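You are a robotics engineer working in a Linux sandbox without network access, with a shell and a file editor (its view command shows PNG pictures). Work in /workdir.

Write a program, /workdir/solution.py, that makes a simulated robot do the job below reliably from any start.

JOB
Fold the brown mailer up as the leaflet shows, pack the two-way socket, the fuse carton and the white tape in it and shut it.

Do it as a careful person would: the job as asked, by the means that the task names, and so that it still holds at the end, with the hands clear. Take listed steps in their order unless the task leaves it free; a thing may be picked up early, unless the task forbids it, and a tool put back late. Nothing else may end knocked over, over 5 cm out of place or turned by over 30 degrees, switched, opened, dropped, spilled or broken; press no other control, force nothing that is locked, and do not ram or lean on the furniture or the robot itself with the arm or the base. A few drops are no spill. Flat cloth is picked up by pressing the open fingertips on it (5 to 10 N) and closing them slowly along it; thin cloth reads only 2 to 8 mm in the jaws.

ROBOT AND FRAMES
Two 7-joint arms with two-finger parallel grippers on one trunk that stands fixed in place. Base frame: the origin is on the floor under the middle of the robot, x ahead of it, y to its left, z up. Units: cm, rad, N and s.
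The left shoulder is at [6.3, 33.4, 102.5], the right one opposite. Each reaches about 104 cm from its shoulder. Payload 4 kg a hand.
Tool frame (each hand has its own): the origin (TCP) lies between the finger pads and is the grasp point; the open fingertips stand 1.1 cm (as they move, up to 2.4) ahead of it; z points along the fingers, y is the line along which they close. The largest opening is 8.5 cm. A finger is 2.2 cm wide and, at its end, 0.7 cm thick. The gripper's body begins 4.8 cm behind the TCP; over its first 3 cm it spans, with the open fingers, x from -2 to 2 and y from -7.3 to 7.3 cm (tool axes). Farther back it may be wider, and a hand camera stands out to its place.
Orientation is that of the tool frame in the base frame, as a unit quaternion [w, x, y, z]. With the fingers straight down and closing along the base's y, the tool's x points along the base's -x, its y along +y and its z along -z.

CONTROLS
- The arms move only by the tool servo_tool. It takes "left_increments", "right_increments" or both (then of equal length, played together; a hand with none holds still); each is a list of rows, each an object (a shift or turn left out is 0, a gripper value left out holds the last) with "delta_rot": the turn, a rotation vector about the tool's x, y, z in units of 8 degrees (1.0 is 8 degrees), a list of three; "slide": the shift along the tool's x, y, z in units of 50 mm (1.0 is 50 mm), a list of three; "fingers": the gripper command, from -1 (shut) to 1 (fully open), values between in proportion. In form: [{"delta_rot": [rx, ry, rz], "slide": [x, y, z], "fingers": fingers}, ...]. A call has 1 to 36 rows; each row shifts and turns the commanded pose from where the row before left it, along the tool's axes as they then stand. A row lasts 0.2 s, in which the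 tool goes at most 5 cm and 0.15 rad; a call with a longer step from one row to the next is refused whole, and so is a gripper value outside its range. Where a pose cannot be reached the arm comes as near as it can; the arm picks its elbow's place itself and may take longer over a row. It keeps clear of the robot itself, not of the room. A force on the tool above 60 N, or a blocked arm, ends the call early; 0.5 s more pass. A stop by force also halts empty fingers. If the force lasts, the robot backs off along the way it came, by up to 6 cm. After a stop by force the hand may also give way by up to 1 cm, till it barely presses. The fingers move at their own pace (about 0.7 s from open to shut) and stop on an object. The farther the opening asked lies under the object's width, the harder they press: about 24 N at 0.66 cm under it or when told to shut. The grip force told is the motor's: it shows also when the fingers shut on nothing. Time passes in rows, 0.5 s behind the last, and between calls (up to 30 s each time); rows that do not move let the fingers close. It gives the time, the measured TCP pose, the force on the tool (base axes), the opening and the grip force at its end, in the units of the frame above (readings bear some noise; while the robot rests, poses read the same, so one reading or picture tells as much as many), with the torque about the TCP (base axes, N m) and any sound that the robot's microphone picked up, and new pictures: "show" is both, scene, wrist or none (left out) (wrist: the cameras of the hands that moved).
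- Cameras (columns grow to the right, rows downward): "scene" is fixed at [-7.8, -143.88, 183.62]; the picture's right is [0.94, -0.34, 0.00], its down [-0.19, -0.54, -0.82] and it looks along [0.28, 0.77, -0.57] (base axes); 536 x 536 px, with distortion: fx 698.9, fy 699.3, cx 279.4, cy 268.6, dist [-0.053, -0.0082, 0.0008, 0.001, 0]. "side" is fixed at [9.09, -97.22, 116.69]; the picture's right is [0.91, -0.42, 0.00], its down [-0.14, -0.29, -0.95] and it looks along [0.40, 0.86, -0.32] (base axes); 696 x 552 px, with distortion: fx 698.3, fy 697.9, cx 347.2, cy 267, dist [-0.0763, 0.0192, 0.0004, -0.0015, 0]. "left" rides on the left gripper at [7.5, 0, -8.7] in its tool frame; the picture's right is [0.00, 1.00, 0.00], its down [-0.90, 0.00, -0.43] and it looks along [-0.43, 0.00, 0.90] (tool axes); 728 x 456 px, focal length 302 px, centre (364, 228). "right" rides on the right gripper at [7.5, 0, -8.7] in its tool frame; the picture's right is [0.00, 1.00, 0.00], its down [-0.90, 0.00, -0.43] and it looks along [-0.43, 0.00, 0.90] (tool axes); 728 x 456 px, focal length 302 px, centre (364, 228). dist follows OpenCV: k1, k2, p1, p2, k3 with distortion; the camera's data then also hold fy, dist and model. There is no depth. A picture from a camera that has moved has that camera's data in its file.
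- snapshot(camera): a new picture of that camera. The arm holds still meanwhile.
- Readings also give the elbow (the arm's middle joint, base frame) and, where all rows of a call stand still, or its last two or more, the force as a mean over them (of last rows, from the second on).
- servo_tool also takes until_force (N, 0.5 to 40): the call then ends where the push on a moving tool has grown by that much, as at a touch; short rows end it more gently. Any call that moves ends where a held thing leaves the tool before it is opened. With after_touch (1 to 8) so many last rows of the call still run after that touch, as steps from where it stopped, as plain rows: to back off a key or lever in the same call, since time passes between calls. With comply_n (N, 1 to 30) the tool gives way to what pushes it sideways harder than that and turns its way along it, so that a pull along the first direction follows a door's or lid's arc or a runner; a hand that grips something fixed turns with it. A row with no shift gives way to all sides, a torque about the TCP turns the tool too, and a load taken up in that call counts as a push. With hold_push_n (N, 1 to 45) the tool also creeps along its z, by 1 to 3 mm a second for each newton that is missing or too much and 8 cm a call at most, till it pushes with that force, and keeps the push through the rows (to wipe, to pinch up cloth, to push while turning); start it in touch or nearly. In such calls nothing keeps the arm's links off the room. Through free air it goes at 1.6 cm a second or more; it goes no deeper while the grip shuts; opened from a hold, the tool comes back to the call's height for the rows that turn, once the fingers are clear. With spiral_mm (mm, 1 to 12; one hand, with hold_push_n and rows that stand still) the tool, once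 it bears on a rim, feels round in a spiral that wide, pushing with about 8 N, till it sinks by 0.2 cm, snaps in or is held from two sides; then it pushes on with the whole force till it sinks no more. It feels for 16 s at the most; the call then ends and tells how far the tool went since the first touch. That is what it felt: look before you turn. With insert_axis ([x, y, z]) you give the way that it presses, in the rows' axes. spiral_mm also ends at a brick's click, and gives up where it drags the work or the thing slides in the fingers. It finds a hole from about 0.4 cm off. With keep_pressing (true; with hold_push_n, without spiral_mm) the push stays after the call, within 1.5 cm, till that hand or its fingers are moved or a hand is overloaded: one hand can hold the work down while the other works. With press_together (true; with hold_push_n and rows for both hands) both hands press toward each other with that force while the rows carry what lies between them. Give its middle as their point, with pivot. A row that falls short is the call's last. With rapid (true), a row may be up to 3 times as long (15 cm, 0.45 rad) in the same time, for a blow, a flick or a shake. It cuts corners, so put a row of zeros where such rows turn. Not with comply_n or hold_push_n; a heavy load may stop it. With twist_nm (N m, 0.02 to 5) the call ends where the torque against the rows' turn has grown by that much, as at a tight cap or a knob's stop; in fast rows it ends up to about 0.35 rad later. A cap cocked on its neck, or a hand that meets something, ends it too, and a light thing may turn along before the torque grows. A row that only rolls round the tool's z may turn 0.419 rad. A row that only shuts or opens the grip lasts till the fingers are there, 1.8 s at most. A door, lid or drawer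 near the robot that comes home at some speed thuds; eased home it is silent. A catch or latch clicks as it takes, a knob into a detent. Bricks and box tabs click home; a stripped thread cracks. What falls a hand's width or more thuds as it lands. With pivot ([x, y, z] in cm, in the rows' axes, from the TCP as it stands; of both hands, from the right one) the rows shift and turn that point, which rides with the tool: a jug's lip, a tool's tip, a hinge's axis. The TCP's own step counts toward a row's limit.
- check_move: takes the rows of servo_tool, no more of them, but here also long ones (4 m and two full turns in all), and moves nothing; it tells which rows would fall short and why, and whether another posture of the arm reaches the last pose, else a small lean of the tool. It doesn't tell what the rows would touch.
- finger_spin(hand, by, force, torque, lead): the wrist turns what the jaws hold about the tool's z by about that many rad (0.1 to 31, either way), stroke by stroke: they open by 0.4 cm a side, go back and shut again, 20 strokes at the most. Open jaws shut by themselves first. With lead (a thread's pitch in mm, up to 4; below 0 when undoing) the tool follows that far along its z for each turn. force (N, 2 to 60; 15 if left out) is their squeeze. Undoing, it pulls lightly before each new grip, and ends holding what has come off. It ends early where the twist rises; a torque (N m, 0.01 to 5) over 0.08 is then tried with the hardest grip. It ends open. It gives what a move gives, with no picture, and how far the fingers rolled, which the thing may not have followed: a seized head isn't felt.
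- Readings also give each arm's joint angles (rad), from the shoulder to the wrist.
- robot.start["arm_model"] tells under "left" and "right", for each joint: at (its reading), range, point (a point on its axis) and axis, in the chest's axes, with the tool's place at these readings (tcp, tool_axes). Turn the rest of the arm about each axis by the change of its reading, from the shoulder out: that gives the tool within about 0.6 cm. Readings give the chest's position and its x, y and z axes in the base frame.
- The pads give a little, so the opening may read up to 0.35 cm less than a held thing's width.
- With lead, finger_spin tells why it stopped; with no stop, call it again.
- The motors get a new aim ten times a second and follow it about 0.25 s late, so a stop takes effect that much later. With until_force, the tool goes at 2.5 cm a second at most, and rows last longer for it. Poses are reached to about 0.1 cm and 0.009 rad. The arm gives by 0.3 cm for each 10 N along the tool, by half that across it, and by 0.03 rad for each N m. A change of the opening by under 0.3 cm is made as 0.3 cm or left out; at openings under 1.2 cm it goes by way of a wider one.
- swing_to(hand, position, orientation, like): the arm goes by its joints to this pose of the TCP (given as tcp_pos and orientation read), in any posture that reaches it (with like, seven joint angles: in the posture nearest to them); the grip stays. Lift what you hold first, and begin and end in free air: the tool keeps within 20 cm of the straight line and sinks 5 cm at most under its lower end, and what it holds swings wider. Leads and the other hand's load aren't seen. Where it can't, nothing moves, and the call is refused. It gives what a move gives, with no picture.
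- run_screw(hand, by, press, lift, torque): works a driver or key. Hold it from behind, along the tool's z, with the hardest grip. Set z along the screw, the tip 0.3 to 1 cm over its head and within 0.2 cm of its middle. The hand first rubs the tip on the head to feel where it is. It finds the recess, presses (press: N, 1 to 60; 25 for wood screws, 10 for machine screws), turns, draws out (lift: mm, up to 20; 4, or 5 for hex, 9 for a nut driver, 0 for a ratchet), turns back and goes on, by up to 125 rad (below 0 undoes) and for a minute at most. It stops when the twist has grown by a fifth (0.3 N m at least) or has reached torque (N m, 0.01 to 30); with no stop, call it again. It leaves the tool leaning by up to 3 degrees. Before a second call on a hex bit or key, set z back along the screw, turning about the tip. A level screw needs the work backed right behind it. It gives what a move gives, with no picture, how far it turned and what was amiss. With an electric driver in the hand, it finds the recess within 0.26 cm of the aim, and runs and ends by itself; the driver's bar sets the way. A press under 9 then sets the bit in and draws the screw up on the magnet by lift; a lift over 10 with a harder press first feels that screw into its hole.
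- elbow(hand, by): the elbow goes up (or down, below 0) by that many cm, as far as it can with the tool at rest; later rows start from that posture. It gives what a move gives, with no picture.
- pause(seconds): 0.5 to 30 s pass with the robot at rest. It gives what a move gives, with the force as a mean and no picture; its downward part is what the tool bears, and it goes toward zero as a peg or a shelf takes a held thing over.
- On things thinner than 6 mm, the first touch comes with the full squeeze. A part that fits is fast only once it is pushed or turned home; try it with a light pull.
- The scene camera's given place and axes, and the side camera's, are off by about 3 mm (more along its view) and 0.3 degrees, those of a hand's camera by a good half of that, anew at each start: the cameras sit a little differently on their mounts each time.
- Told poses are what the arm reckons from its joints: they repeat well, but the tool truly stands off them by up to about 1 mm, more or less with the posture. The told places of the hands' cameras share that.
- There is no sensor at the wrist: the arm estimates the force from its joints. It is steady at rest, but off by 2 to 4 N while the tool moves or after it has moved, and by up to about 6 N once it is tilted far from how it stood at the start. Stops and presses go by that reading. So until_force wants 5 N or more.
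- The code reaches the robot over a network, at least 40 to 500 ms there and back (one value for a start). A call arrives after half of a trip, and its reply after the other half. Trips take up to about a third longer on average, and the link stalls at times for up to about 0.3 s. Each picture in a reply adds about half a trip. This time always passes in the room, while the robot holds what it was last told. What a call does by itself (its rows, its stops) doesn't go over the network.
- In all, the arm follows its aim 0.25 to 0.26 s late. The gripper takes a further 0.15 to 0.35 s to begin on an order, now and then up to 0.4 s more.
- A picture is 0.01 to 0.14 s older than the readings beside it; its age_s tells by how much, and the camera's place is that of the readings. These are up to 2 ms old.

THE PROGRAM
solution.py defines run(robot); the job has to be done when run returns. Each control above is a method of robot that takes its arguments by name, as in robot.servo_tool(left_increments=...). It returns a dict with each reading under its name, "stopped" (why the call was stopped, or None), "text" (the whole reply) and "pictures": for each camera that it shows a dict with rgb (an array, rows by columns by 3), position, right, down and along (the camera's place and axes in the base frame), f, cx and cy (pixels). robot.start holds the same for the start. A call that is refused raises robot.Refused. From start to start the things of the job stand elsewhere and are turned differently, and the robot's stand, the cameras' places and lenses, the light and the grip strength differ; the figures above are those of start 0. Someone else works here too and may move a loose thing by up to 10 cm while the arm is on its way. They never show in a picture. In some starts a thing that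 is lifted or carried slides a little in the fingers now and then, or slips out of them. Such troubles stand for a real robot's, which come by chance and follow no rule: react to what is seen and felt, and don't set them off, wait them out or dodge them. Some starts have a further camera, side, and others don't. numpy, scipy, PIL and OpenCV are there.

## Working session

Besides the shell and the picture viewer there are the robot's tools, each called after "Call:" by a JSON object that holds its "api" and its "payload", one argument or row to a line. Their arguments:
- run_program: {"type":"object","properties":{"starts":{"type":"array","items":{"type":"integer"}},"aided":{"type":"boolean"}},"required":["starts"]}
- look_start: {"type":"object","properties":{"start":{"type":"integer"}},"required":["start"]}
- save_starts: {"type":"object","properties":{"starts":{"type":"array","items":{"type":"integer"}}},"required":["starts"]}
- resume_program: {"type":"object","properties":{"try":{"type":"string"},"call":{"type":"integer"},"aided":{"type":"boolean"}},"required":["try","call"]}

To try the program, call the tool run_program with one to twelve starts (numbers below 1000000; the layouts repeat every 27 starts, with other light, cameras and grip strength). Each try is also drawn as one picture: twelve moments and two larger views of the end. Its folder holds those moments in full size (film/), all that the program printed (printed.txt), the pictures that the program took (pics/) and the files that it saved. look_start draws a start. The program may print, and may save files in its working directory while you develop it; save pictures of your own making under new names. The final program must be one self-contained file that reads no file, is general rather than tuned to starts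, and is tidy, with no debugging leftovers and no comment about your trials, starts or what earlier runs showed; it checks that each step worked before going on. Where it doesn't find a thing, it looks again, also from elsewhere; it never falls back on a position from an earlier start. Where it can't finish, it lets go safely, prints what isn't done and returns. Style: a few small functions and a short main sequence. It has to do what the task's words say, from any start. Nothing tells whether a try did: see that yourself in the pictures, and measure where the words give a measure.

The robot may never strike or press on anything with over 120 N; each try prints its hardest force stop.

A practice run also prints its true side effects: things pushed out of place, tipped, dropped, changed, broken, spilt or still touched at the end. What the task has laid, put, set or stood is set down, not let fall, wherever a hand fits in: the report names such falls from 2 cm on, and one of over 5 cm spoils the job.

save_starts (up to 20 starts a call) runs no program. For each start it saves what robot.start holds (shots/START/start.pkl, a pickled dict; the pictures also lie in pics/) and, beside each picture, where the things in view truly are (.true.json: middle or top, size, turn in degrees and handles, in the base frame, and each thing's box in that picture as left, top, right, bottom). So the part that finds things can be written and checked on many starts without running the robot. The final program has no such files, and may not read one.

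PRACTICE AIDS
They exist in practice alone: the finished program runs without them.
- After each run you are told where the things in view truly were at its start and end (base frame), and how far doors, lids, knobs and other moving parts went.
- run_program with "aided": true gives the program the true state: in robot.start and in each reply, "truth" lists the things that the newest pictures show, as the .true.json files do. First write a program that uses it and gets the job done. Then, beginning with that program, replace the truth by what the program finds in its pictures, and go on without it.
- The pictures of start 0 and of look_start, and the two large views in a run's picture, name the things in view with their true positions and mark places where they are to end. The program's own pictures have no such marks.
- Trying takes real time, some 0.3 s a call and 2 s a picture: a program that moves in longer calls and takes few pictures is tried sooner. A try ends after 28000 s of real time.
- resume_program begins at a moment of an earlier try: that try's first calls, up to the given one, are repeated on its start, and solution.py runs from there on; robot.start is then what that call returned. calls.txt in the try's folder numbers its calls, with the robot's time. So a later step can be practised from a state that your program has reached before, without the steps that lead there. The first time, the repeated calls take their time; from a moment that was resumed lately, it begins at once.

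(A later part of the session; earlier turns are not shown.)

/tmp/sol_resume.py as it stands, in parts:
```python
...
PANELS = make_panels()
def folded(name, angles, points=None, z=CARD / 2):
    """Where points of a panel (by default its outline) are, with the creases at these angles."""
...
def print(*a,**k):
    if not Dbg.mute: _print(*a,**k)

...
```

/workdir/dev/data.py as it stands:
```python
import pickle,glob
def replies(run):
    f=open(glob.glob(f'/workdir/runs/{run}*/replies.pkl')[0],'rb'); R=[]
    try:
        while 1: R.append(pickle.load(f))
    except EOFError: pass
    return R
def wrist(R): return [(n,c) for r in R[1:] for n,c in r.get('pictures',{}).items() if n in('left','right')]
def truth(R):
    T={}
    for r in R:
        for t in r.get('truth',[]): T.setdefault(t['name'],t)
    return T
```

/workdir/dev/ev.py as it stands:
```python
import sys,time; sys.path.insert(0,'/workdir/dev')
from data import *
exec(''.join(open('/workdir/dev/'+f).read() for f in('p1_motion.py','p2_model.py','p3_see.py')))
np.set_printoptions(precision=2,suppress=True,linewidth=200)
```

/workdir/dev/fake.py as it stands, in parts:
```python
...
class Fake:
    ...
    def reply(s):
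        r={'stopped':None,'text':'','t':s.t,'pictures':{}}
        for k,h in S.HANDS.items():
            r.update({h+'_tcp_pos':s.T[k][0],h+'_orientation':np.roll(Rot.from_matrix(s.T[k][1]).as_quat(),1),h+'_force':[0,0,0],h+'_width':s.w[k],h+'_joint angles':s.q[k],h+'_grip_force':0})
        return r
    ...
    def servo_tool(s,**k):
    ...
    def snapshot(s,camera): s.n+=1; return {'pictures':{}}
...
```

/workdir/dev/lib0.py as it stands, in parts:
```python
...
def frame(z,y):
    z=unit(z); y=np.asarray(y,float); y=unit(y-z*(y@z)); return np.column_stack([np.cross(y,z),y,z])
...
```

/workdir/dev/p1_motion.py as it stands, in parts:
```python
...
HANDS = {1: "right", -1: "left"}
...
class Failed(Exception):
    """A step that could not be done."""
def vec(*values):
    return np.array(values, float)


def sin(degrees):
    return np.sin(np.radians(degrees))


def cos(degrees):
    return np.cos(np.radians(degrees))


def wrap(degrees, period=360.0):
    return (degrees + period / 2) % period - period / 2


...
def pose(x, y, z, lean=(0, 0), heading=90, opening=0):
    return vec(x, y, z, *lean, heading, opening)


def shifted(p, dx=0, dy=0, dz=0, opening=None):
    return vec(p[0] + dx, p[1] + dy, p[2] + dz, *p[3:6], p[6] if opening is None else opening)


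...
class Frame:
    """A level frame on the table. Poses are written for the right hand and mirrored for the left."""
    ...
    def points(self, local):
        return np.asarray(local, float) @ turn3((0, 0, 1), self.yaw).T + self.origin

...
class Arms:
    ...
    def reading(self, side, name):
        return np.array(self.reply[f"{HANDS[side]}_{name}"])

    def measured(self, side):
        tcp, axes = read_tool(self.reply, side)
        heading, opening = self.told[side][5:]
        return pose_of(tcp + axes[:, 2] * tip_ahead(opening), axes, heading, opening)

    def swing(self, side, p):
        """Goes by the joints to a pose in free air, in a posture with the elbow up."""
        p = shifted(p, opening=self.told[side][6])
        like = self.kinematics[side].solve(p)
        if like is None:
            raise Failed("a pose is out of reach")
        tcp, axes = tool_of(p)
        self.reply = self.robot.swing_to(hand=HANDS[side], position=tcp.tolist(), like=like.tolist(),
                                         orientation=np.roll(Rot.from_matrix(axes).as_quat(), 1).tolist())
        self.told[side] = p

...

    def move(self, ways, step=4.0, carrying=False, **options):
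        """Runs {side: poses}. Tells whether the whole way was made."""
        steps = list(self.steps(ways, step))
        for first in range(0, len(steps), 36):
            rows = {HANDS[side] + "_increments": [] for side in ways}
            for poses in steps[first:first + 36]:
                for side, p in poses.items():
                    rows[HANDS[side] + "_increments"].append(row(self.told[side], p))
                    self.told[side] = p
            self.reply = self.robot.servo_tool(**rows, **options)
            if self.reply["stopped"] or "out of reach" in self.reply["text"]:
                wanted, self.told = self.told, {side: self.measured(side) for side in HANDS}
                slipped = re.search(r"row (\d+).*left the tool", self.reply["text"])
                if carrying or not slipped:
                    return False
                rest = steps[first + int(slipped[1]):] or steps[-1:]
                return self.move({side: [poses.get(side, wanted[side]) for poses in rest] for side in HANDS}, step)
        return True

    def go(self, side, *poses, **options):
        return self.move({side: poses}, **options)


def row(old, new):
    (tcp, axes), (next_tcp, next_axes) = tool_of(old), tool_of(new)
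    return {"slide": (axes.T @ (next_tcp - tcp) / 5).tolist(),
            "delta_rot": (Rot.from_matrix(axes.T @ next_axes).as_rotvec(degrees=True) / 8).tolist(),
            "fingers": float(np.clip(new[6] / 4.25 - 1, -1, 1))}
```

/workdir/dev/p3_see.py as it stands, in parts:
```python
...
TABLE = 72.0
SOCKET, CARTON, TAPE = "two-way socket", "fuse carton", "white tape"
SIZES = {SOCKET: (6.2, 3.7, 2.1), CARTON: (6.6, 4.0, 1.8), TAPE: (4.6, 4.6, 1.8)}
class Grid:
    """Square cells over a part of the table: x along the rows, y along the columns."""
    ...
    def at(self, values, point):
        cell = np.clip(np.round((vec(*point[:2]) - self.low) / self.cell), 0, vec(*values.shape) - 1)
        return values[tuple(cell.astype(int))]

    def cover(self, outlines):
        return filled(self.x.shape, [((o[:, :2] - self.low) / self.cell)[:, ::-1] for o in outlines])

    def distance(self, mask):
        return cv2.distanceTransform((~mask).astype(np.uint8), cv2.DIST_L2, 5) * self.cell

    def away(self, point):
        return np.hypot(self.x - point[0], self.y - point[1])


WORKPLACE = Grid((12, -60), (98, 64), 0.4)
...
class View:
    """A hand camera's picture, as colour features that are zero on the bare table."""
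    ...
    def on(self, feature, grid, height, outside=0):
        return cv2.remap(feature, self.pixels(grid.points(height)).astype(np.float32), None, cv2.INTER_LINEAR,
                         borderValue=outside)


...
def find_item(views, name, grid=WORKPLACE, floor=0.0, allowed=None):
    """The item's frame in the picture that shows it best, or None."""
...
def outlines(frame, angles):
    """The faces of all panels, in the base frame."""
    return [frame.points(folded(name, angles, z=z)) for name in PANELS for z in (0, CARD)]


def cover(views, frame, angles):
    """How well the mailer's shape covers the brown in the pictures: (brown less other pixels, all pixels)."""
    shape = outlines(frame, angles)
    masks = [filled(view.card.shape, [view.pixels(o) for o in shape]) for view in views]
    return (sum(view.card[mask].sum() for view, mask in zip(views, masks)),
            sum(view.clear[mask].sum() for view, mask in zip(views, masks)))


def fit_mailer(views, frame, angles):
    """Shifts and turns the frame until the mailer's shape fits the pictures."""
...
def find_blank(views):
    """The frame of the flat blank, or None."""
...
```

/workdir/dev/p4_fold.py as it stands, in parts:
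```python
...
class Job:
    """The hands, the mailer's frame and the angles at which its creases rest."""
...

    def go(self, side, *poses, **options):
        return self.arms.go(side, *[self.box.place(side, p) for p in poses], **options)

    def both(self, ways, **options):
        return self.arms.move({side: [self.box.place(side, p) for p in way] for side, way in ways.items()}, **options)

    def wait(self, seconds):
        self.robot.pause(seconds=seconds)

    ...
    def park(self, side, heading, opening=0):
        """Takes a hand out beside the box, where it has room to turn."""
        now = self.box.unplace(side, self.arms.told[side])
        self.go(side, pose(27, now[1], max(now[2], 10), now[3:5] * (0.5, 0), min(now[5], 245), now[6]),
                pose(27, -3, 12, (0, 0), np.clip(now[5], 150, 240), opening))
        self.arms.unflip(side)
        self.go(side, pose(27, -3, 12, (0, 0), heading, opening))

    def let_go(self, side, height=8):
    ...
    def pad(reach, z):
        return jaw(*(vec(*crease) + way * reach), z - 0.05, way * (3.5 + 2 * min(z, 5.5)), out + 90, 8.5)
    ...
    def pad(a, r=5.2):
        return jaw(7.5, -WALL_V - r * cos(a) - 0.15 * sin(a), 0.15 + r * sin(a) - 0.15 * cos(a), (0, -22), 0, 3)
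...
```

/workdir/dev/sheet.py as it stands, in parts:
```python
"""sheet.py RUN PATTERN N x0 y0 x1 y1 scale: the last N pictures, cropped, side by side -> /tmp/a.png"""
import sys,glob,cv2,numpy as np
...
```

```bash
cd /workdir; python3 - <<'E'
s=open('dev/p1_motion.py').read()
a=s.index('    def move(self, ways'); b=s.index('    def go(self, side')
s=s[:a]+'''    def move(self, ways, step=4.0, carrying=False, **options):
        """Runs {side: poses}. False if a wanted touch or the loss of what is carried ended it early."""
        steps = list(self.steps(ways, step))
        for first in range(0, len(steps), 36):
            rows = {HANDS[side] + "_increments": [] for side in ways}
            for poses in steps[first:first + 36]:
                for side, p in poses.items():
                    rows[HANDS[side] + "_increments"].append(row(self.told[side], p))
                    self.told[side] = p
            self.reply = self.robot.servo_tool(**rows, **options)
            stop = self.reply["stopped"]
            if not stop and "out of reach" not in self.reply["text"]:
                continue
            wanted, self.told = self.told, {side: self.measured(side) for side in HANDS}
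            slipped = re.search(r"row (\\d+).*left the tool", stop or "")
            if slipped and not carrying:
                rest = [{**wanted, **poses} for poses in steps[first + int(slipped[1]):] or steps[-1:]]
                return self.move({side: [poses[side] for poses in rest] for side in HANDS}, step, **options)
            if slipped or stop and "until_force" in options:
                return False
            raise Failed(stop or "a pose is out of reach")
        return True

'''+s[b:]
s=s.replace('''    def swing(self, side, p):''','''    def from_shoulder(self, side, point):
        """The distance and the bearing of a point."""
        x, y = vec(*point[:2]) - self.kinematics[side].points[1][:2]
        return np.hypot(x, y), np.degrees(np.arctan2(y, x))

    def swing(self, side, p):''')
open('dev/p1_motion.py','w').write(s)
s=open('dev/p4_fold.py').read()
s=s.replace('''    def wait(self, seconds):''','''    def view(self, side):
        return View(self.robot.snapshot(camera=HANDS[side])["pictures"][HANDS[side]], self.arms.told[side][6])

    def look(self):
        """Pictures of the mailer from both sides."""
        for side in HANDS:
            self.park(side, None)
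        self.both({side: [pose(27, -3, 20, heading=0), pose(21, 0, 28, (18, 0), 0)] for side in HANDS})
        views = [self.view(side) for side in HANDS]
        self.both({side: [pose(27, -3, 20, heading=0)] for side in HANDS})
        return views

    def wait(self, seconds):''')
s=s.replace('''        self.go(side, pose(27, -3, 12, (0, 0), heading, opening))
''','''        if heading is not None:
            self.go(side, pose(27, -3, 12, (0, 0), heading, opening))
''')
open('dev/p4_fold.py','w').write(s)
E
cat > dev/p5_lay.py <<'E'


# ---------------------------------------------------------------- making room

FOLD_X, PIVOT_V = 44, 4.2
HAND_ROOM = [(-25.5, 25.5, -13, 13), (-30.3, 30.3, -5, 4.5), (-33, 0, 13, 29), (0, 10, -19, 0), (-18, 18, 0, 29)]


def rectangle(u0, u1, v0, v1):
    return vec((u0, v0, 0), (u1, v0, 0), (u1, v1, 0), (u0, v1, 0))


def stand_by(job):
    job.arms.move({side: [pose(*job.arms.told[side][:2], 104, heading=job.arms.told[side][5]),
                          pose(38, -46 * side, 104, heading=0)] for side in HANDS})


def survey(job, spread=24):
    """Pictures of the whole workplace."""
    views = []
    for x, lean in ((48, 0), (55, -28)):
        job.arms.move({side: [pose(x, -spread * side, 110, (lean, 0), 0)] for side in HANDS})
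        views += [job.view(side) for side in HANDS]
    stand_by(job)
    return views


def find_items(views, names, allowed):
    return {name: item for name in names if (item := find_item(views, name, allowed=allowed))}


class Scene:
    """The blank, the items, the table's top and the room that other things leave on it."""

    def __init__(self, views):
        grid = WORKPLACE
        self.blank = find_blank(views)
        if not self.blank:
            raise Failed("the flat mailer is not in sight")
        covered = grid.distance(grid.cover(outlines(self.blank, {}))) < 1.5
        bare = np.max([cv2.blur(view.on(view.table, grid, 0), (3, 3)) for view in views], 0) > 0.5
        bare = grid.distance(grid.distance(~bare) > 1) < 1.1
        labels = cv2.connectedComponents(np.uint8(bare | covered))[1]
        bare &= labels == grid.at(labels, self.blank.origin)
        hull = cv2.convexHull(np.c_[grid.x[bare], grid.y[bare]].astype(np.float32))[:, 0]
        self.inside = grid.distance(np.pad(~grid.cover([hull])[1:-1, 1:-1], 1, constant_values=True))
        self.near_edge = grid.x[(self.inside > 0) & (np.abs(grid.y) < 10)].min()
        self.items = find_items(views, SIZES, self.inside > 0)
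        for name in SIZES:
            if name not in self.items:
                raise Failed(f"the {name} is not in sight")
            covered |= grid.away(self.items[name].origin) < 5.5
        others = (self.inside > 1.2) & ~bare & ~covered
        self.room = grid.distance(others & (cv2.blur(np.float32(others), (3, 3)) > 0.7))


def read_scene(job):
    for spread in (24, 16, 32):
        try:
            return Scene(survey(job, spread))
        except Failed as error:
            trouble = error
    raise trouble


def swept(frames):
    return WORKPLACE.cover([frame.points(folded(name, {})) for frame in frames for name in PANELS])


def plan_way(scene):
    """The frames through which the blank slides to a place where it can be folded, lid away from the robot."""
    start = scene.blank
    turn, least = wrap(-90 - start.yaw), min(0.8, scene.room[swept([start])].min())
    for x in np.arange(max(FOLD_X, scene.near_edge + 8), scene.near_edge + 7, -0.5):
        if scene.room[swept([Frame(x, 0, TABLE, -90)])].min() < 1.5:
            continue
        for bulge in (0, 3, 6, 9):
            way = []
            for k in np.linspace(0, 1, 12 + int(abs(turn) / 4)):
                pivot = (1 - k) * start.points((0, PIVOT_V, 0)) + k * vec(x + PIVOT_V, 0, TABLE)
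                about = Frame(pivot[0] - bulge * sin(180 * k), *pivot[1:], start.yaw + k * turn)
                way.append(Frame(*about.points((0, -PIVOT_V, 0)), about.yaw))
            if scene.room[swept(way)].min() >= least:
                return way
    raise Failed("there is no room to fold the mailer")


def grip_pose(job, side, item, z, opening, also=()):
    """A hand over an item: leaning where it is far, the camera on the side with more room."""
    def camera_room(heading):
        camera = item.origin[:2] + 8 * vec(cos(heading), sin(heading))
        return min(WORKPLACE.at(job.room, camera), camera[0] - 15, 12) - abs(heading - bearing) / 90
    far, bearing = job.arms.from_shoulder(side, item.origin)
    bearings = [job.arms.from_shoulder(side, point)[1] for point in (item.origin, *also)]
    headings = [bearing + wrap(item.yaw + half - bearing) for half in (0, 180)]
    heading = max((h for h in headings if np.abs(h - vec(*bearings)).max() < 155), key=camera_room)
    lean = -np.clip(1.9 * (far - 67), 0, 32) * vec(cos(bearing), sin(bearing))
    return pose(*item.origin[:2], TABLE + z, lean, heading, opening)


def corner_way(start, goal, z):
    """From above one place to above another, keeping near the robot, clear of what stands at the back."""
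    far, near = (start, goal) if start[0] > goal[0] else (goal, start)
    return [vec(*start[:2], z, *start[3:]), vec(near[0], far[1], z, *near[3:]), vec(*goal[:2], z, *goal[3:])]


def pick(job, side, name, item, also=()):
    """Takes an item off the table after a close look. False if it is not there or not held."""
    arms, width = job.arms, SIZES[name][1]
    for _ in range(4):
        if name == TAPE:
            item.yaw = -90 * side + 45 * side * (item.origin[1] * side < -35)
        hover = grip_pose(job, side, item, 9, width + 2.4, also)
        if np.linalg.norm(arms.told[side][:2] - hover[:2]) > 3 or abs(arms.told[side][5] - hover[5]) > 30:
            arms.go(side, *corner_way(arms.told[side], hover, TABLE + 27 if job.angles else TABLE + 16))
        arms.go(side, hover)
        seen = find_item([job.view(side)], name, Grid(hover[:2] - 16, hover[:2] + 16, 0.25))
        if not seen or arms.from_shoulder(side, seen.origin)[0] > 84:
            return False
        seen.yaw = item.yaw if name == TAPE else item.yaw + wrap(seen.yaw - item.yaw, 180)
        turn, shift, item = seen.yaw - item.yaw, np.linalg.norm(seen.origin - item.origin), seen
        if shift < 1.2 and abs(turn) < 10:
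            grip = pose(*item.origin[:2], TABLE + GRIP_Z[name], hover[3:5], hover[5] + turn, hover[6])
            arms.go(side, shifted(grip, dz=2.8))
            if arms.go(side, grip, step=0.5, until_force=9):
                arms.go(side, *[shifted(grip, opening=0)] * 4)
                if arms.reading(side, "width") > 1.2 and arms.go(side, shifted(grip, dz=CARRY, opening=0), step=1, carrying=True):
                    return True
            arms.go(side, *[shifted(arms.told[side], opening=hover[6])] * 4)
    return False


GRIP_Z, CARRY = {SOCKET: 0.65, CARTON: 0.65, TAPE: 0.95}, 2.7


def set_down(job, side, p, gap=1.0):
    """Lowers what is held until it stands, and lets go of it."""
    arms = job.arms
    width = float(arms.reading(side, "width"))
    if not arms.go(side, shifted(p, dz=-0.1), step=0.4, carrying=True, until_force=7):
        p = arms.told[side]
    arms.go(side, *[shifted(p, opening=min(max(width, 2) + gap, 8.5))] * 5)
    arms.go(side, shifted(arms.told[side], dz=4), step=1.5)


def find_spot(job, scene, name, keep_out):
    """A hand, and a place out of the way to which it can take the item."""
    grid, item = WORKPLACE, scene.items[name]
    margins = [keep_out - np.hypot(*SIZES[name][:2]) / 2 * (0.75 if name == TAPE else 1) - 0.7,
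               scene.room - 7, scene.inside - 2.5, grid.x - 27]
    margins += [grid.away(other.origin) - 9 for other in scene.items.values() if other is not item]
    sides = sorted(HANDS, key=lambda side: job.arms.from_shoulder(side, item.origin)[0])
    for side in sides:
        far = grid.away(job.arms.kinematics[side].points[1])
        margin = np.min(margins + [67 - far, far - 28], 0)
        if job.arms.from_shoulder(side, item.origin)[0] < 84 and margin.max() > 0:
            cell = np.unravel_index(np.argmax(np.minimum(margin, 0.8) - grid.away(item.origin) / 1e3), far.shape)
            return side, vec(grid.x[cell], grid.y[cell])
    return sides[0], min((scene.blank.points((0, v, 0))[:2] for v in (0, 9, 18)), key=lambda p: abs(p[0] - 40) + abs(p[1]))


def move_item(job, scene, name, keep_out):
    side, spot = find_spot(job, scene, name, keep_out)
    if pick(job, side, name, scene.items[name], [spot]):
        held = job.arms.told[side]
        goal = vec(*spot, held[2] - CARRY, *held[3:])
        if job.arms.go(side, *corner_way(held, goal, held[2]), step=2, carrying=True):
            set_down(job, side, goal, 1.6)
    job.arms.go(side, shifted(job.arms.told[side], dz=8, opening=6))
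    job.arms.go(side, *corner_way(job.arms.told[side], pose(38, -46 * side, 0, heading=0), TABLE + 20))


def slide_blank(job, way):
    """Pushes the blank along its way, as far as a fingertip in each of two opposite corners can take it."""
    def slant(frame, corner):
        x, y, _ = frame.points((16 * corner[0], 6.5 * corner[1], 0)) - frame.origin
        return abs(np.degrees(np.arctan2(x, -y)))

    def usable(corner):
        slants = np.maximum.accumulate([slant(frame, corner) for frame in way])
        return np.sum(slants < 72), -slants[-1]

    def fingertip(frame, side, z, gap=0):
        along, across = abs(sin(frame.yaw)), abs(cos(frame.yaw))
        u, v = 14.75 + 1.1 * along + 0.65 * across + gap, 5.8 + 1.1 * across + 0.65 * along + gap
        return pose(*frame.points((side * corner[0] * u, side * corner[1] * v, z)), heading=-90 * side)
    corner = max([(1, 1), (1, -1), (-1, 1), (-1, -1)], key=usable)
    way = way[:usable(corner)[0]]
    job.arms.move({side: [fingertip(way[0], side, 24, 1), fingertip(way[0], side, 13, 1)] for side in HANDS})
    start = fit_mailer([job.view(side) for side in HANDS], way[0], {})
    if np.linalg.norm(start.origin - way[0].origin) > 1.5 or abs(start.yaw - way[0].yaw) > 4:
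        return
    job.arms.move({side: [fingertip(start, side, 1.2, 1)] for side in HANDS})
    job.arms.move({side: [fingertip(start, side, 0, 1), fingertip(start, side, 0)] for side in HANDS}, step=0.5)
    job.arms.move({side: [fingertip(frame, side, 0) for frame in way[1:]] for side in HANDS}, step=1)
    job.arms.move({side: [fingertip(way[-1], side, 0.3, 1), fingertip(way[-1], side, 8, 1)] for side in HANDS}, step=2)
    job.box = way[-1]


def lay_out(job):
    """Takes the items out of the way and slides the blank to where it is folded."""
    arms = job.arms
    arms.move({side: [pose(*arms.told[side][:2], 110, heading=arms.told[side][5])] for side in HANDS})
    for side in sorted(HANDS, key=lambda side: abs(arms.told[side][1])):
        arms.swing(side, pose(48, -24 * side, 110, heading=0))
    for _ in range(16):
        scene = read_scene(job)
        job.room, job.items, way = scene.room, scene.items, plan_way(scene)
        keep_out = WORKPLACE.distance(swept(way) | WORKPLACE.cover([way[-1].points(rectangle(*r)) for r in HAND_ROOM]))
        in_the_way = [name for name, item in scene.items.items()
                      if WORKPLACE.at(keep_out, item.origin) < np.hypot(*SIZES[name][:2]) / 2 * (0.75 if name == TAPE else 1)
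                      or min(arms.from_shoulder(side, item.origin)[0] for side in HANDS) > 69]
        if in_the_way:
            move_item(job, scene, in_the_way[0], keep_out)
        elif job.box and np.linalg.norm(scene.blank.origin - job.box.origin) < 1 and abs(wrap(job.box.yaw + 90)) < 0.1 \
                and abs(wrap(scene.blank.yaw + 90)) < 2:
            return
        else:
            slide_blank(job, way)
            stand_by(job)
    raise Failed("the mailer could not be laid out")
E
cat > /tmp/e4.py <<'E'
exec(open('/workdir/dev/ev.py').read()); exec(open('/workdir/dev/p4_fold.py').read()); exec(open('/workdir/dev/p5_lay.py').read())
class Rb: pass
rows=[]
for s in (0,3,7,9,11,13,16,19,22,24):
    R=replies(f'046_start{s}'); V=[View(c,0) for n,c in wrist(R)[:4]]; t0=time.time()
    rb=Rb(); rb.start=R[0]; job=Job(rb); sc=Scene(V); way=plan_way(sc); G=WORKPLACE
    ko=G.distance(swept(way)|G.cover([way[-1].points(rectangle(*r)) for r in HAND_ROOM]))
    im=np.zeros(G.x.shape+(3,),np.uint8); im[sc.inside>0]=(90,140,90); im[ko==0]=(140,140,140); im[swept(way[:1])]=(80,130,190); im[swept(way[-1:])]//=2; im[sc.room==0]=(0,0,255)
    o=[]
    for n,it in sc.items.items():
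        im[G.away(it.origin)<2]=(255,255,255)
        if G.at(ko,it.origin)<np.hypot(*SIZES[n][:2])/2*(0.75 if n==TAPE else 1) or min(job.arms.from_shoulder(k,it.origin)[0] for k in HANDS)>69:
            side,spot=find_spot(job,sc,n,ko); sc.items[n]=Frame(*spot,72,0); im[G.away(spot)<3]=(255,0,0); o.append((n[:4],side,spot.round().tolist()))
    print(s,round(sc.near_edge,1),way[-1].origin[0].round(1),o,f'{time.time()-t0:.1f}s'); rows.append(im[::-1,::-1])
cv2.imwrite('/tmp/a.png',np.vstack([np.hstack(rows[:5]),np.hstack(rows[5:])]))
E
python3 /tmp/e4.py
```

```text
0 21.2 37.5 [('two-', 1, [55.0, -34.0]), ('whit', -1, [46.0, 30.0])] 3.3s
3 21.6 39.0 [('two-', 1, [60.0, -23.0]), ('fuse', -1, [47.0, 35.0]), ('whit', -1, [56.0, 37.0])] 3.2s
7 31.2 44.0 [('whit', -1, [70.0, 37.0])] 3.2s
9 31.6 44.0 [('two-', 1, [50.0, -35.0]), ('fuse', 1, [59.0, -31.0]), ('whit', -1, [64.0, 37.0])] 3.5s
11 31.2 44.0 [('two-', 1, [67.0, -23.0]), ('fuse', 1, [60.0, -30.0]), ('whit', -1, [63.0, 37.0])] 3.3s
13 36.8 44.8 [('two-', 1, [60.0, -34.0]), ('fuse', 1, [72.0, -27.0]), ('whit', -1, [67.0, 37.0])] 3.1s
16 36.4 44.4 [('two-', 1, [61.0, -30.0]), ('whit', -1, [72.0, 37.0])] 3.1s
19 32.0 44.0 [('two-', -1, [66.0, 38.0]), ('fuse', 1, [68.0, -24.0]), ('whit', -1, [71.0, 47.0])] 3.5s
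22 31.6 44.0 [('two-', 1, [62.0, -31.0]), ('whit', -1, [53.0, 30.0])] 3.0s
24 31.6 44.0 [('fuse', 1, [54.0, -32.0]), ('whit', -1, [53.0, 30.0])] 3.3s
```

```bash
cd /workdir; ls; ls dev; wc -l dev/*.py; cat dev/p1_motion.py
```

```text
__pycache__
dev
pics
runs
shots
solution.py
start0
data.py
dbg.py
dry
ev.py
fake.py
hist.py
lib0.py
m.png
m2.png
maps.py
mk
p1_motion.py
p2_model.py
p3_see.py
p4_fold.py
p4_v1.py
p5_lay.py
q.py
sheet.py
srch.py
summ.py
t1.py
t2.py
t3.py
t4.py
t5.py
t6.py
t7.py
t8.py
t9.py
tc.py
vis.py
   13 dev/data.py
   73 dev/dbg.py
    4 dev/ev.py
  119 dev/fake.py
   11 dev/hist.py
   98 dev/lib0.py
   22 dev/maps.py
  234 dev/p1_motion.py
   51 dev/p2_model.py
  158 dev/p3_see.py
  366 dev/p4_fold.py
  201 dev/p4_v1.py
  221 dev/p5_lay.py
   14 dev/q.py
    9 dev/sheet.py
    7 dev/srch.py
   11 dev/summ.py
   29 dev/t1.py
   27 dev/t2.py
   14 dev/t3.py
   30 dev/t4.py
   34 dev/t5.py
   34 dev/t6.py
   34 dev/t7.py
   50 dev/t8.py
   18 dev/t9.py
   22 dev/tc.py
   10 dev/vis.py
 1914 total
import re

import cv2
import numpy as np
from scipy.spatial.transform import Rotation as Rot

HANDS = {1: "right", -1: "left"}
FINGERS_DOWN = np.diag([1.0, -1.0, -1.0])
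CAMERA_IN_TOOL = np.array([7.5, 0.0, -8.7])


class Failed(Exception):
    """A step that could not be done."""


def vec(*values):
    return np.array(values, float)


def sin(degrees):
    return np.sin(np.radians(degrees))


def cos(degrees):
    return np.cos(np.radians(degrees))


def wrap(degrees, period=360.0):
    return (degrees + period / 2) % period - period / 2


def turn2(degrees):
    return np.array([[cos(degrees), -sin(degrees)], [sin(degrees), cos(degrees)]])


def turn3(axis, degrees):
    return Rot.from_rotvec(np.radians(degrees) * np.asarray(axis, float)).as_matrix()


# ---------------------------------------------------------------- hand poses
# A pose is [x, y, z, lean x, lean y, heading, opening]: the point between the
# fingertips, how far the hand leans from upright (degrees), the side that its
# camera is on (degrees) and the opening.

def pose(x, y, z, lean=(0, 0), heading=90, opening=0):
    return vec(x, y, z, *lean, heading, opening)


def shifted(p, dx=0, dy=0, dz=0, opening=None):
    return vec(p[0] + dx, p[1] + dy, p[2] + dz, *p[3:6], p[6] if opening is None else opening)


def tip_ahead(opening):
    """How far the fingertips stand ahead of the TCP."""
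    return 2.4 - 5.7 * (cos(6) - np.sqrt(1 - (max(opening, 0) / 11.4 - sin(6)) ** 2))


def axes_of(p):
    return turn3((-p[4], p[3], 0), 1) @ turn3((0, 0, 1), p[5]) @ FINGERS_DOWN


def tool_of(p):
    axes = axes_of(p)
    return p[:3] - axes[:, 2] * tip_ahead(p[6]), axes


def pose_of(tip, axes, heading_near, opening):
    back = -axes[:, 2]
    lean = back[:2] / max(np.hypot(*back[:2]), 1e-9) * np.degrees(np.arccos(min(back[2], 1.0)))
    x = turn3((-lean[1], lean[0], 0), -1) @ axes[:, 0]
    heading = heading_near + wrap(np.degrees(np.arctan2(x[1], x[0])) - heading_near)
    return vec(*tip, *lean, heading, opening)


def read_tool(reply, side):
    w, x, y, z = reply[HANDS[side] + "_orientation"]
    return vec(*reply[HANDS[side] + "_tcp_pos"]), Rot.from_quat([x, y, z, w]).as_matrix()


class Frame:
    """A level frame on the table. Poses are written for the right hand and mirrored for the left."""

    def __init__(self, x, y, z, yaw):
        self.origin, self.yaw = vec(x, y, z), yaw

    def points(self, local):
        return np.asarray(local, float) @ turn3((0, 0, 1), self.yaw).T + self.origin

    def local(self, points):
        return (np.asarray(points, float) - self.origin) @ turn3((0, 0, 1), self.yaw)

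    def place(self, side, p):
        heading = p[5] if side > 0 else 180 - p[5]
        lean = turn2(self.yaw) @ (side * p[3], p[4])
        return vec(*self.points((side * p[0], p[1], p[2])), *lean, heading + self.yaw, p[6])

    def unplace(self, side, p):
        (u, v, z), lean, heading = self.local(p[:3]), turn2(-self.yaw) @ p[3:5], p[5] - self.yaw
        return vec(side * u, v, z, side * lean[0], lean[1], heading if side > 0 else 180 - heading, p[6])


class Kinematics:
    """One arm's joints, to choose postures and to know what it reaches."""

    def __init__(self, start, side):
        model, chest = start["arm_model"][HANDS[side]], vec(*start["chest position"])
        self.at, self.limits = vec(*model["at"]), np.array(model["range"])
        self.points, self.axes = np.array(model["point"]) + chest, np.array(model["axis"])
        self.tcp, self.tool = vec(*model["tcp"]) + chest, read_tool(start, side)[1]

    def forward(self, q):
        turn, shift, points, axes = np.eye(3), np.zeros(3), [], []
        steps = Rot.from_rotvec(self.axes * (q - self.at)[:, None]).as_matrix()
        for point, axis, step in zip(self.points, self.axes, steps):
            points.append(turn @ point + shift)
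            axes.append(turn @ axis)
            shift, turn = shift + turn @ (point - step @ point), turn @ step
        return turn @ self.tcp + shift, turn @ self.tool, np.array(points), np.array(axes)

    def solve(self, p):
        """Joint angles with the elbow up for a pose, or None if it is out of reach."""
        tcp, tool = tool_of(p)
        bearing = np.arctan2(*(tcp - self.points[0])[1::-1])
        rest = vec(-bearing, 0.6, 0, 1.5, 0, 1.1, 0)
        q = rest + vec(0, 0, 0, 0, 0, 0, np.clip(np.radians(p[5]) - bearing, -3, 3) * self.roll_sign())
        for i in range(60):
            at, axes_now, points, axes = self.forward(q)
            error = np.r_[(tcp - at) / 30, Rot.from_matrix(tool @ axes_now.T).as_rotvec()]
            jacobian = np.vstack([np.cross(axes, at - points).T / 30, axes.T])
            inverse = jacobian.T @ np.linalg.inv(jacobian @ jacobian.T + 1e-3 * np.eye(6))
            step = inverse @ error
            if i < 45:
                step += (np.eye(7) - inverse @ jacobian) @ ((rest - q) * vec(0, 0.3, 0.3, 0, 0.1, 0.15, 0))
            q = np.clip(q + step * min(1, 0.4 / max(np.abs(step).max(), 1e-9)), *self.limits.T)
        return q if np.linalg.norm(error) < 0.01 else None

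    def roll_sign(self):
        return -np.sign(self.axes[6] @ self.tool[:, 2])


class Arms:
    """Moves the hands through lists of poses and keeps track of what they were told."""

    def __init__(self, robot):
        self.robot, self.reply = robot, robot.start
        self.kinematics = {side: Kinematics(robot.start, side) for side in HANDS}
        self.told = {side: pose(0, 0, 0, heading=0, opening=8.5) for side in HANDS}
        for side in HANDS:
            self.told[side] = self.measured(side)

    def reading(self, side, name):
        return np.array(self.reply[f"{HANDS[side]}_{name}"])

    def measured(self, side):
        tcp, axes = read_tool(self.reply, side)
        heading, opening = self.told[side][5:]
        return pose_of(tcp + axes[:, 2] * tip_ahead(opening), axes, heading, opening)

    def from_shoulder(self, side, point):
        """The distance and the bearing of a point."""
        x, y = vec(*point[:2]) - self.kinematics[side].points[1][:2]
        return np.hypot(x, y), np.degrees(np.arctan2(y, x))

    def swing(self, side, p):
        """Goes by the joints to a pose in free air, in a posture with the elbow up."""
        p = shifted(p, opening=self.told[side][6])
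        like = self.kinematics[side].solve(p)
        if like is None:
            raise Failed("a pose is out of reach")
        tcp, axes = tool_of(p)
        self.reply = self.robot.swing_to(hand=HANDS[side], position=tcp.tolist(), like=like.tolist(),
                                         orientation=np.roll(Rot.from_matrix(axes).as_quat(), 1).tolist())
        self.told[side] = p

    def unflip(self, side):
        """Brings a wrist that has gone over to its mirrored posture back: straightened, it turns in place."""
        if self.reading(side, "joint angles")[5] > 0:
            return
        start = self.told[side]
        for _ in range(3):
            straighter = self.reading(side, "joint angles") * vec(1, 1, 1, 1, 1, 0.4, 1)
            axes = self.kinematics[side].forward(straighter)[1]
            self.go(side, pose_of(start[:3] + (0, 0, 8), axes, *start[5:]))
        self.swing(side, self.told[side])
        self.go(side, start)

    def steps(self, ways, step):
        """Cuts the ways, which have equally many poses, into steps that one row can make."""
        now = {side: self.told[side] for side in ways}
        for leg in zip(*ways.values()):
            goal = dict(zip(ways, leg))
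            count = 1
            for side in ways:
                change = goal[side] - now[side]
                angle = np.hypot(*change[3:5]) + abs(change[5])
                length = np.linalg.norm(change[:3]) + 0.04 * np.hypot(*change[3:5]) + 0.2 * abs(change[6])
                count = max(count, int(np.ceil(max(length / step, angle / 8, abs(change[6]) / 2) - 1e-6)))
            for i in range(1, count + 1):
                yield {side: now[side] + (goal[side] - now[side]) * i / count for side in ways}
            now = goal

    def move(self, ways, step=4.0, carrying=False, **options):
        """Runs {side: poses}. False if a wanted touch or the loss of what is carried ended it early."""
        steps = list(self.steps(ways, step))
        for first in range(0, len(steps), 36):
            rows = {HANDS[side] + "_increments": [] for side in ways}
            for poses in steps[first:first + 36]:
                for side, p in poses.items():
                    rows[HANDS[side] + "_increments"].append(row(self.told[side], p))
                    self.told[side] = p
            self.reply = self.robot.servo_tool(**rows, **options)
            stop = self.reply["stopped"]
            if not stop and "out of reach" not in self.reply["text"]:
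                continue
            wanted, self.told = self.told, {side: self.measured(side) for side in HANDS}
            slipped = re.search(r"row (\d+).*left the tool", stop or "")
            if slipped and not carrying:
                rest = [{**wanted, **poses} for poses in steps[first + int(slipped[1]):] or steps[-1:]]
                return self.move({side: [poses[side] for poses in rest] for side in HANDS}, step, **options)
            if slipped or stop and "until_force" in options:
                return False
            raise Failed(stop or "a pose is out of reach")
        return True

    def go(self, side, *poses, **options):
        return self.move({side: poses}, **options)


def row(old, new):
    (tcp, axes), (next_tcp, next_axes) = tool_of(old), tool_of(new)
    return {"slide": (axes.T @ (next_tcp - tcp) / 5).tolist(),
            "delta_rot": (Rot.from_matrix(axes.T @ next_axes).as_rotvec(degrees=True) / 8).tolist(),
            "fingers": float(np.clip(new[6] / 4.25 - 1, -1, 1))}
```

```bash
cd /workdir; cat dev/p2_model.py dev/p3_see.py
```

```text
# ---------------------------------------------------------------- the blank
# Its frame has u to the right and v toward the lid, from the middle of the base.

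CARD = 0.3
WALL_V, SIDE_U, EAR_U, WING_U = 5.65, 9.83, 9.48, 8.7
LID_V, TUCK_V, HEIGHT = 11.97, 22.93, 6.31
LID, HINGE_Z = TUCK_V - LID_V, HEIGHT + CARD / 2


def mirrored(half):
    return half + [(-u, v) for u, v in half[::-1]]


def make_panels():
    """name: (parent, a point on its crease, the way out from the crease, outline when flat)"""
    notch = [(1.1 * sin(a), -11.95 + 1.1 * cos(a)) for a in (15, 50, 90)]
    panels = {
        "base": (None, None, None, mirrored([(SIDE_U, -WALL_V), (SIDE_U, WALL_V)])),
        "front": ("base", (0, -WALL_V), (0, -1), mirrored(notch + [(9.55, -11.95), (9.55, -WALL_V)])),
        "back": ("base", (0, WALL_V), (0, 1), mirrored([(9.55, WALL_V), (9.55, LID_V)])),
        "lid": ("back", (0, LID_V), (0, 1), mirrored([(8.8, LID_V), (8.8, TUCK_V)])),
        "tuck": ("lid", (0, TUCK_V), (0, 1), mirrored([(8.3, TUCK_V), (8.3, 26.7), (7.7, 28.1), (6.3, 28.7)]))}
    ear = [(EAR_U, 5.95), (14.75, 5.95), (14.75, 10.2), (12.3, 11.6), (EAR_U, 11.7)]
    inner = [(16.81, 5.4), (22.95, 5.1), (22.95, 3.9), (23.2, 3.7), (23.2, 2.2), (22.95, 2.0)]
    for s in HANDS:
        for name, parent, crease, outline in [
                ("front ear", "front", EAR_U, [(u, -v) for u, v in ear]),
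                ("back ear", "back", EAR_U, ear),
                ("wing", "lid", WING_U, [(8.7, 12.25), (11, 13), (13, 15.2), (14.2, 17), (14.2, 20.45), (8.7, 22.4)]),
                ("outer", "base", SIDE_U, [(SIDE_U, -5.8), (16.14, -5.8), (16.14, 5.8), (SIDE_U, 5.8)]),
                ("top", ("outer", s), 16.14, [(16.14, -5.8), (16.81, -5.8), (16.81, 5.8), (16.14, 5.8)]),
                ("inner", ("top", s), 16.81, inner + [(u, -v) for u, v in inner[::-1]])]:
            panels[name, s] = (parent, (s * crease, 0), (s, 0), [(s * u, v) for u, v in outline])
    return panels


PANELS = make_panels()


def folded(name, angles, points=None, z=CARD / 2):
    """Where points of a panel (by default its outline) are, with the creases at these angles."""
    points = np.asarray(PANELS[name][3] if points is None else points, float)
    points = np.concatenate([points[..., :2], np.full(points.shape[:-1] + (1,), z)], -1)
    while name != "base":
        parent, crease, (du, dv), _ = PANELS[name]
        pivot = vec(*crease, CARD / 2)
        points = (points - pivot) @ turn3((dv, -du, 0), angles.get(name, 0)).T + pivot
        name = parent
    return points


# ---------------------------------------------------------------- seeing

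TABLE = 72.0
SOCKET, CARTON, TAPE = "two-way socket", "fuse carton", "white tape"
SIZES = {SOCKET: (6.2, 3.7, 2.1), CARTON: (6.6, 4.0, 1.8), TAPE: (4.6, 4.6, 1.8)}


class Grid:
    """Square cells over a part of the table: x along the rows, y along the columns."""

    def __init__(self, low, high, cell):
        self.low, self.cell = vec(*low), cell
        self.x, self.y = np.mgrid[low[0]:high[0]:cell, low[1]:high[1]:cell]

    def points(self, height):
        return np.dstack([self.x, self.y, np.full(self.x.shape, TABLE + height)])

    def at(self, values, point):
        cell = np.clip(np.round((vec(*point[:2]) - self.low) / self.cell), 0, vec(*values.shape) - 1)
        return values[tuple(cell.astype(int))]

    def cover(self, outlines):
        return filled(self.x.shape, [((o[:, :2] - self.low) / self.cell)[:, ::-1] for o in outlines])

    def distance(self, mask):
        return cv2.distanceTransform((~mask).astype(np.uint8), cv2.DIST_L2, 5) * self.cell

    def away(self, point):
        return np.hypot(self.x - point[0], self.y - point[1])


WORKPLACE = Grid((12, -60), (98, 64), 0.4)


def filled(shape, outlines):
    mask = np.zeros(shape, np.uint8)
    for outline in outlines:
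        cv2.fillPoly(mask, [np.round(np.clip(outline, -5e3, 5e3) * 16).astype(np.int32)], 1, shift=4)
    return mask > 0


class View:
    """A hand camera's picture, as colour features that are zero on the bare table."""

    def __init__(self, picture, opening):
        self.camera = picture
        r, g, b = np.log(picture["rgb"].astype(np.float32) + 8).transpose(2, 0, 1)
        rows, columns = np.indices(r.shape)
        beside_fingers = np.maximum(np.abs(columns - picture["cx"]) - 20 - 14 * opening, 0)
        self.clear = (rows < picture["cy"] + 17 + beside_fingers / 2).astype(np.float32)
        green = cv2.GaussianBlur(g - (r + b) / 2, (0, 0), 2)
        lit = (self.clear > 0) & (g > np.log(35))
        table = lit & (green > np.percentile(green[lit], 88) - 0.025)
        green, red, pale, blue = (f - np.median(f[table]) for f in (green, r - g, b + r - g, b - r))
        self.table = np.float32(lit & (green > -0.04) & (np.abs(red) < 0.09))
        self.card = np.clip((red - 0.12) / 0.07, -1, 1) * self.clear
        self.look = np.dstack([np.clip(pale, -1.2, 1.2), np.clip(2 * blue - 0.5, 0, 1)]) * self.clear[..., None]

    def pixels(self, points):
        offset = points - self.camera["position"]
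        depth = np.maximum(offset @ self.camera["along"], 0.5)
        return np.stack([self.camera[centre] + self.camera["f"] * (offset @ self.camera[axis]) / depth
                         for centre, axis in (("cx", "right"), ("cy", "down"))], -1)

    def on(self, feature, grid, height, outside=0):
        return cv2.remap(feature, self.pixels(grid.points(height)).astype(np.float32), None, cv2.INTER_LINEAR,
                         borderValue=outside)


def item_template(name, yaw, cell):
    """How an item's top looks in View.look."""
    length, width, _ = SIZES[name]
    count = int((length / 2 + 1.3) / cell)
    x, y = np.mgrid[-count:count + 1, -count:count + 1] * cell
    u, v = x * cos(yaw) + y * sin(yaw), y * cos(yaw) - x * sin(yaw)
    radius, blue = np.hypot(u, v), 0 * u
    outside = radius - width / 2 if name == TAPE else np.maximum(np.abs(u) - length / 2, np.abs(v) - width / 2)
    if name == SOCKET:
        pale = np.where(np.hypot(np.abs(u) - 1.38, np.abs(v) - 0.9) < 0.3, -0.8, 0.45)
    elif name == CARTON:
        letters = (np.abs(u) < 2.6) & (np.abs(v - 0.75) < 0.6)
        pale, blue = np.where(v < -0.5, 0.65, 0.2 + 0.25 * letters), (v > -0.5) * (0.9 - 0.55 * letters)
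    else:
        pale = np.where(radius < 1.35, -0.8, 0.55)
    pale, blue = np.where(outside < 0, pale, -0.25 * np.exp(-2 * np.abs(outside))), blue * (outside < 0)
    return cv2.GaussianBlur(np.dstack([pale, blue]).astype(np.float32), (0, 0), 0.13 / cell)


def match_item(view, name, grid, yaws, floor=0.0, allowed=None):
    """The best (score, x, y, yaw) of an item in a part of a picture."""
    seen = cv2.GaussianBlur(view.on(view.look, grid, floor + SIZES[name][2]), (0, 0), 0.13 / grid.cell)
    seen += np.random.default_rng(0).normal(0, 0.03, seen.shape).astype(np.float32)
    best = (0, 0, 0, 0)
    for yaw in yaws[:1] if name == TAPE else yaws:
        template = item_template(name, yaw, grid.cell)
        score = np.pad(cv2.matchTemplate(seen, template, cv2.TM_CCOEFF_NORMED), len(template) // 2)
        if allowed is not None:
            score *= allowed
        cell = np.unravel_index(score.argmax(), score.shape)
        best = max(best, (score[cell], grid.x[cell], grid.y[cell], yaw))
    return best


def find_item(views, name, grid=WORKPLACE, floor=0.0, allowed=None):
    """The item's frame in the picture that shows it best, or None."""
    found = []
    for view in views:
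        _, x, y, yaw = match_item(view, name, grid, np.arange(0, 360, 12), floor, allowed)
        close = Grid((x - 6, y - 6), (x + 6, y + 6), 0.1)
        found.append(match_item(view, name, close, yaw + np.arange(-10, 11, 2), floor))
    score, x, y, yaw = max(found)
    return Frame(x, y, TABLE + floor, yaw) if score > 0.5 else None


def outlines(frame, angles):
    """The faces of all panels, in the base frame."""
    return [frame.points(folded(name, angles, z=z)) for name in PANELS for z in (0, CARD)]


def cover(views, frame, angles):
    """How well the mailer's shape covers the brown in the pictures: (brown less other pixels, all pixels)."""
    shape = outlines(frame, angles)
    masks = [filled(view.card.shape, [view.pixels(o) for o in shape]) for view in views]
    return (sum(view.card[mask].sum() for view, mask in zip(views, masks)),
            sum(view.clear[mask].sum() for view, mask in zip(views, masks)))


def fit_mailer(views, frame, angles):
    """Shifts and turns the frame until the mailer's shape fits the pictures."""
    best = cover(views, frame, angles)[0]
    for step in (0.8, 0.4, 0.2, 0.1, 0.05):
        moved = True
        while moved:
            moved = False
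            for dx, dy, turn in np.vstack([np.eye(3), -np.eye(3)]) * step:
                trial = Frame(*(frame.origin + (dx, dy, 0)), frame.yaw + 4 * turn)
                score = cover(views, trial, angles)[0]
                if score > best:
                    best, frame, moved = score, trial, True
    return frame


def find_blank(views):
    """The frame of the flat blank, or None."""
    grid, best = WORKPLACE, (-np.inf,)
    brown = sum(view.on(view.card, grid, CARD) for view in views)
    brown /= np.maximum(sum(view.on(view.clear, grid, CARD) for view in views), 1)
    patch = Grid((-32, -32), (32.1, 32.1), grid.cell)
    for yaw in range(-180, 180, 4):
        inside = patch.cover(outlines(Frame(0, 0, 0, yaw), {}))
        score = cv2.filter2D(brown, -1, 2 * np.float32(inside) - (patch.distance(inside) < 2), borderType=cv2.BORDER_CONSTANT)
        cell = np.unravel_index(score.argmax(), score.shape)
        best = max(best, (score[cell], grid.x[cell], grid.y[cell], yaw))
    frame = fit_mailer(views, Frame(*best[1:3], TABLE, best[3]), {})
    score, area = cover(views, frame, {})
    return frame if score > 0.7 * area else None
```

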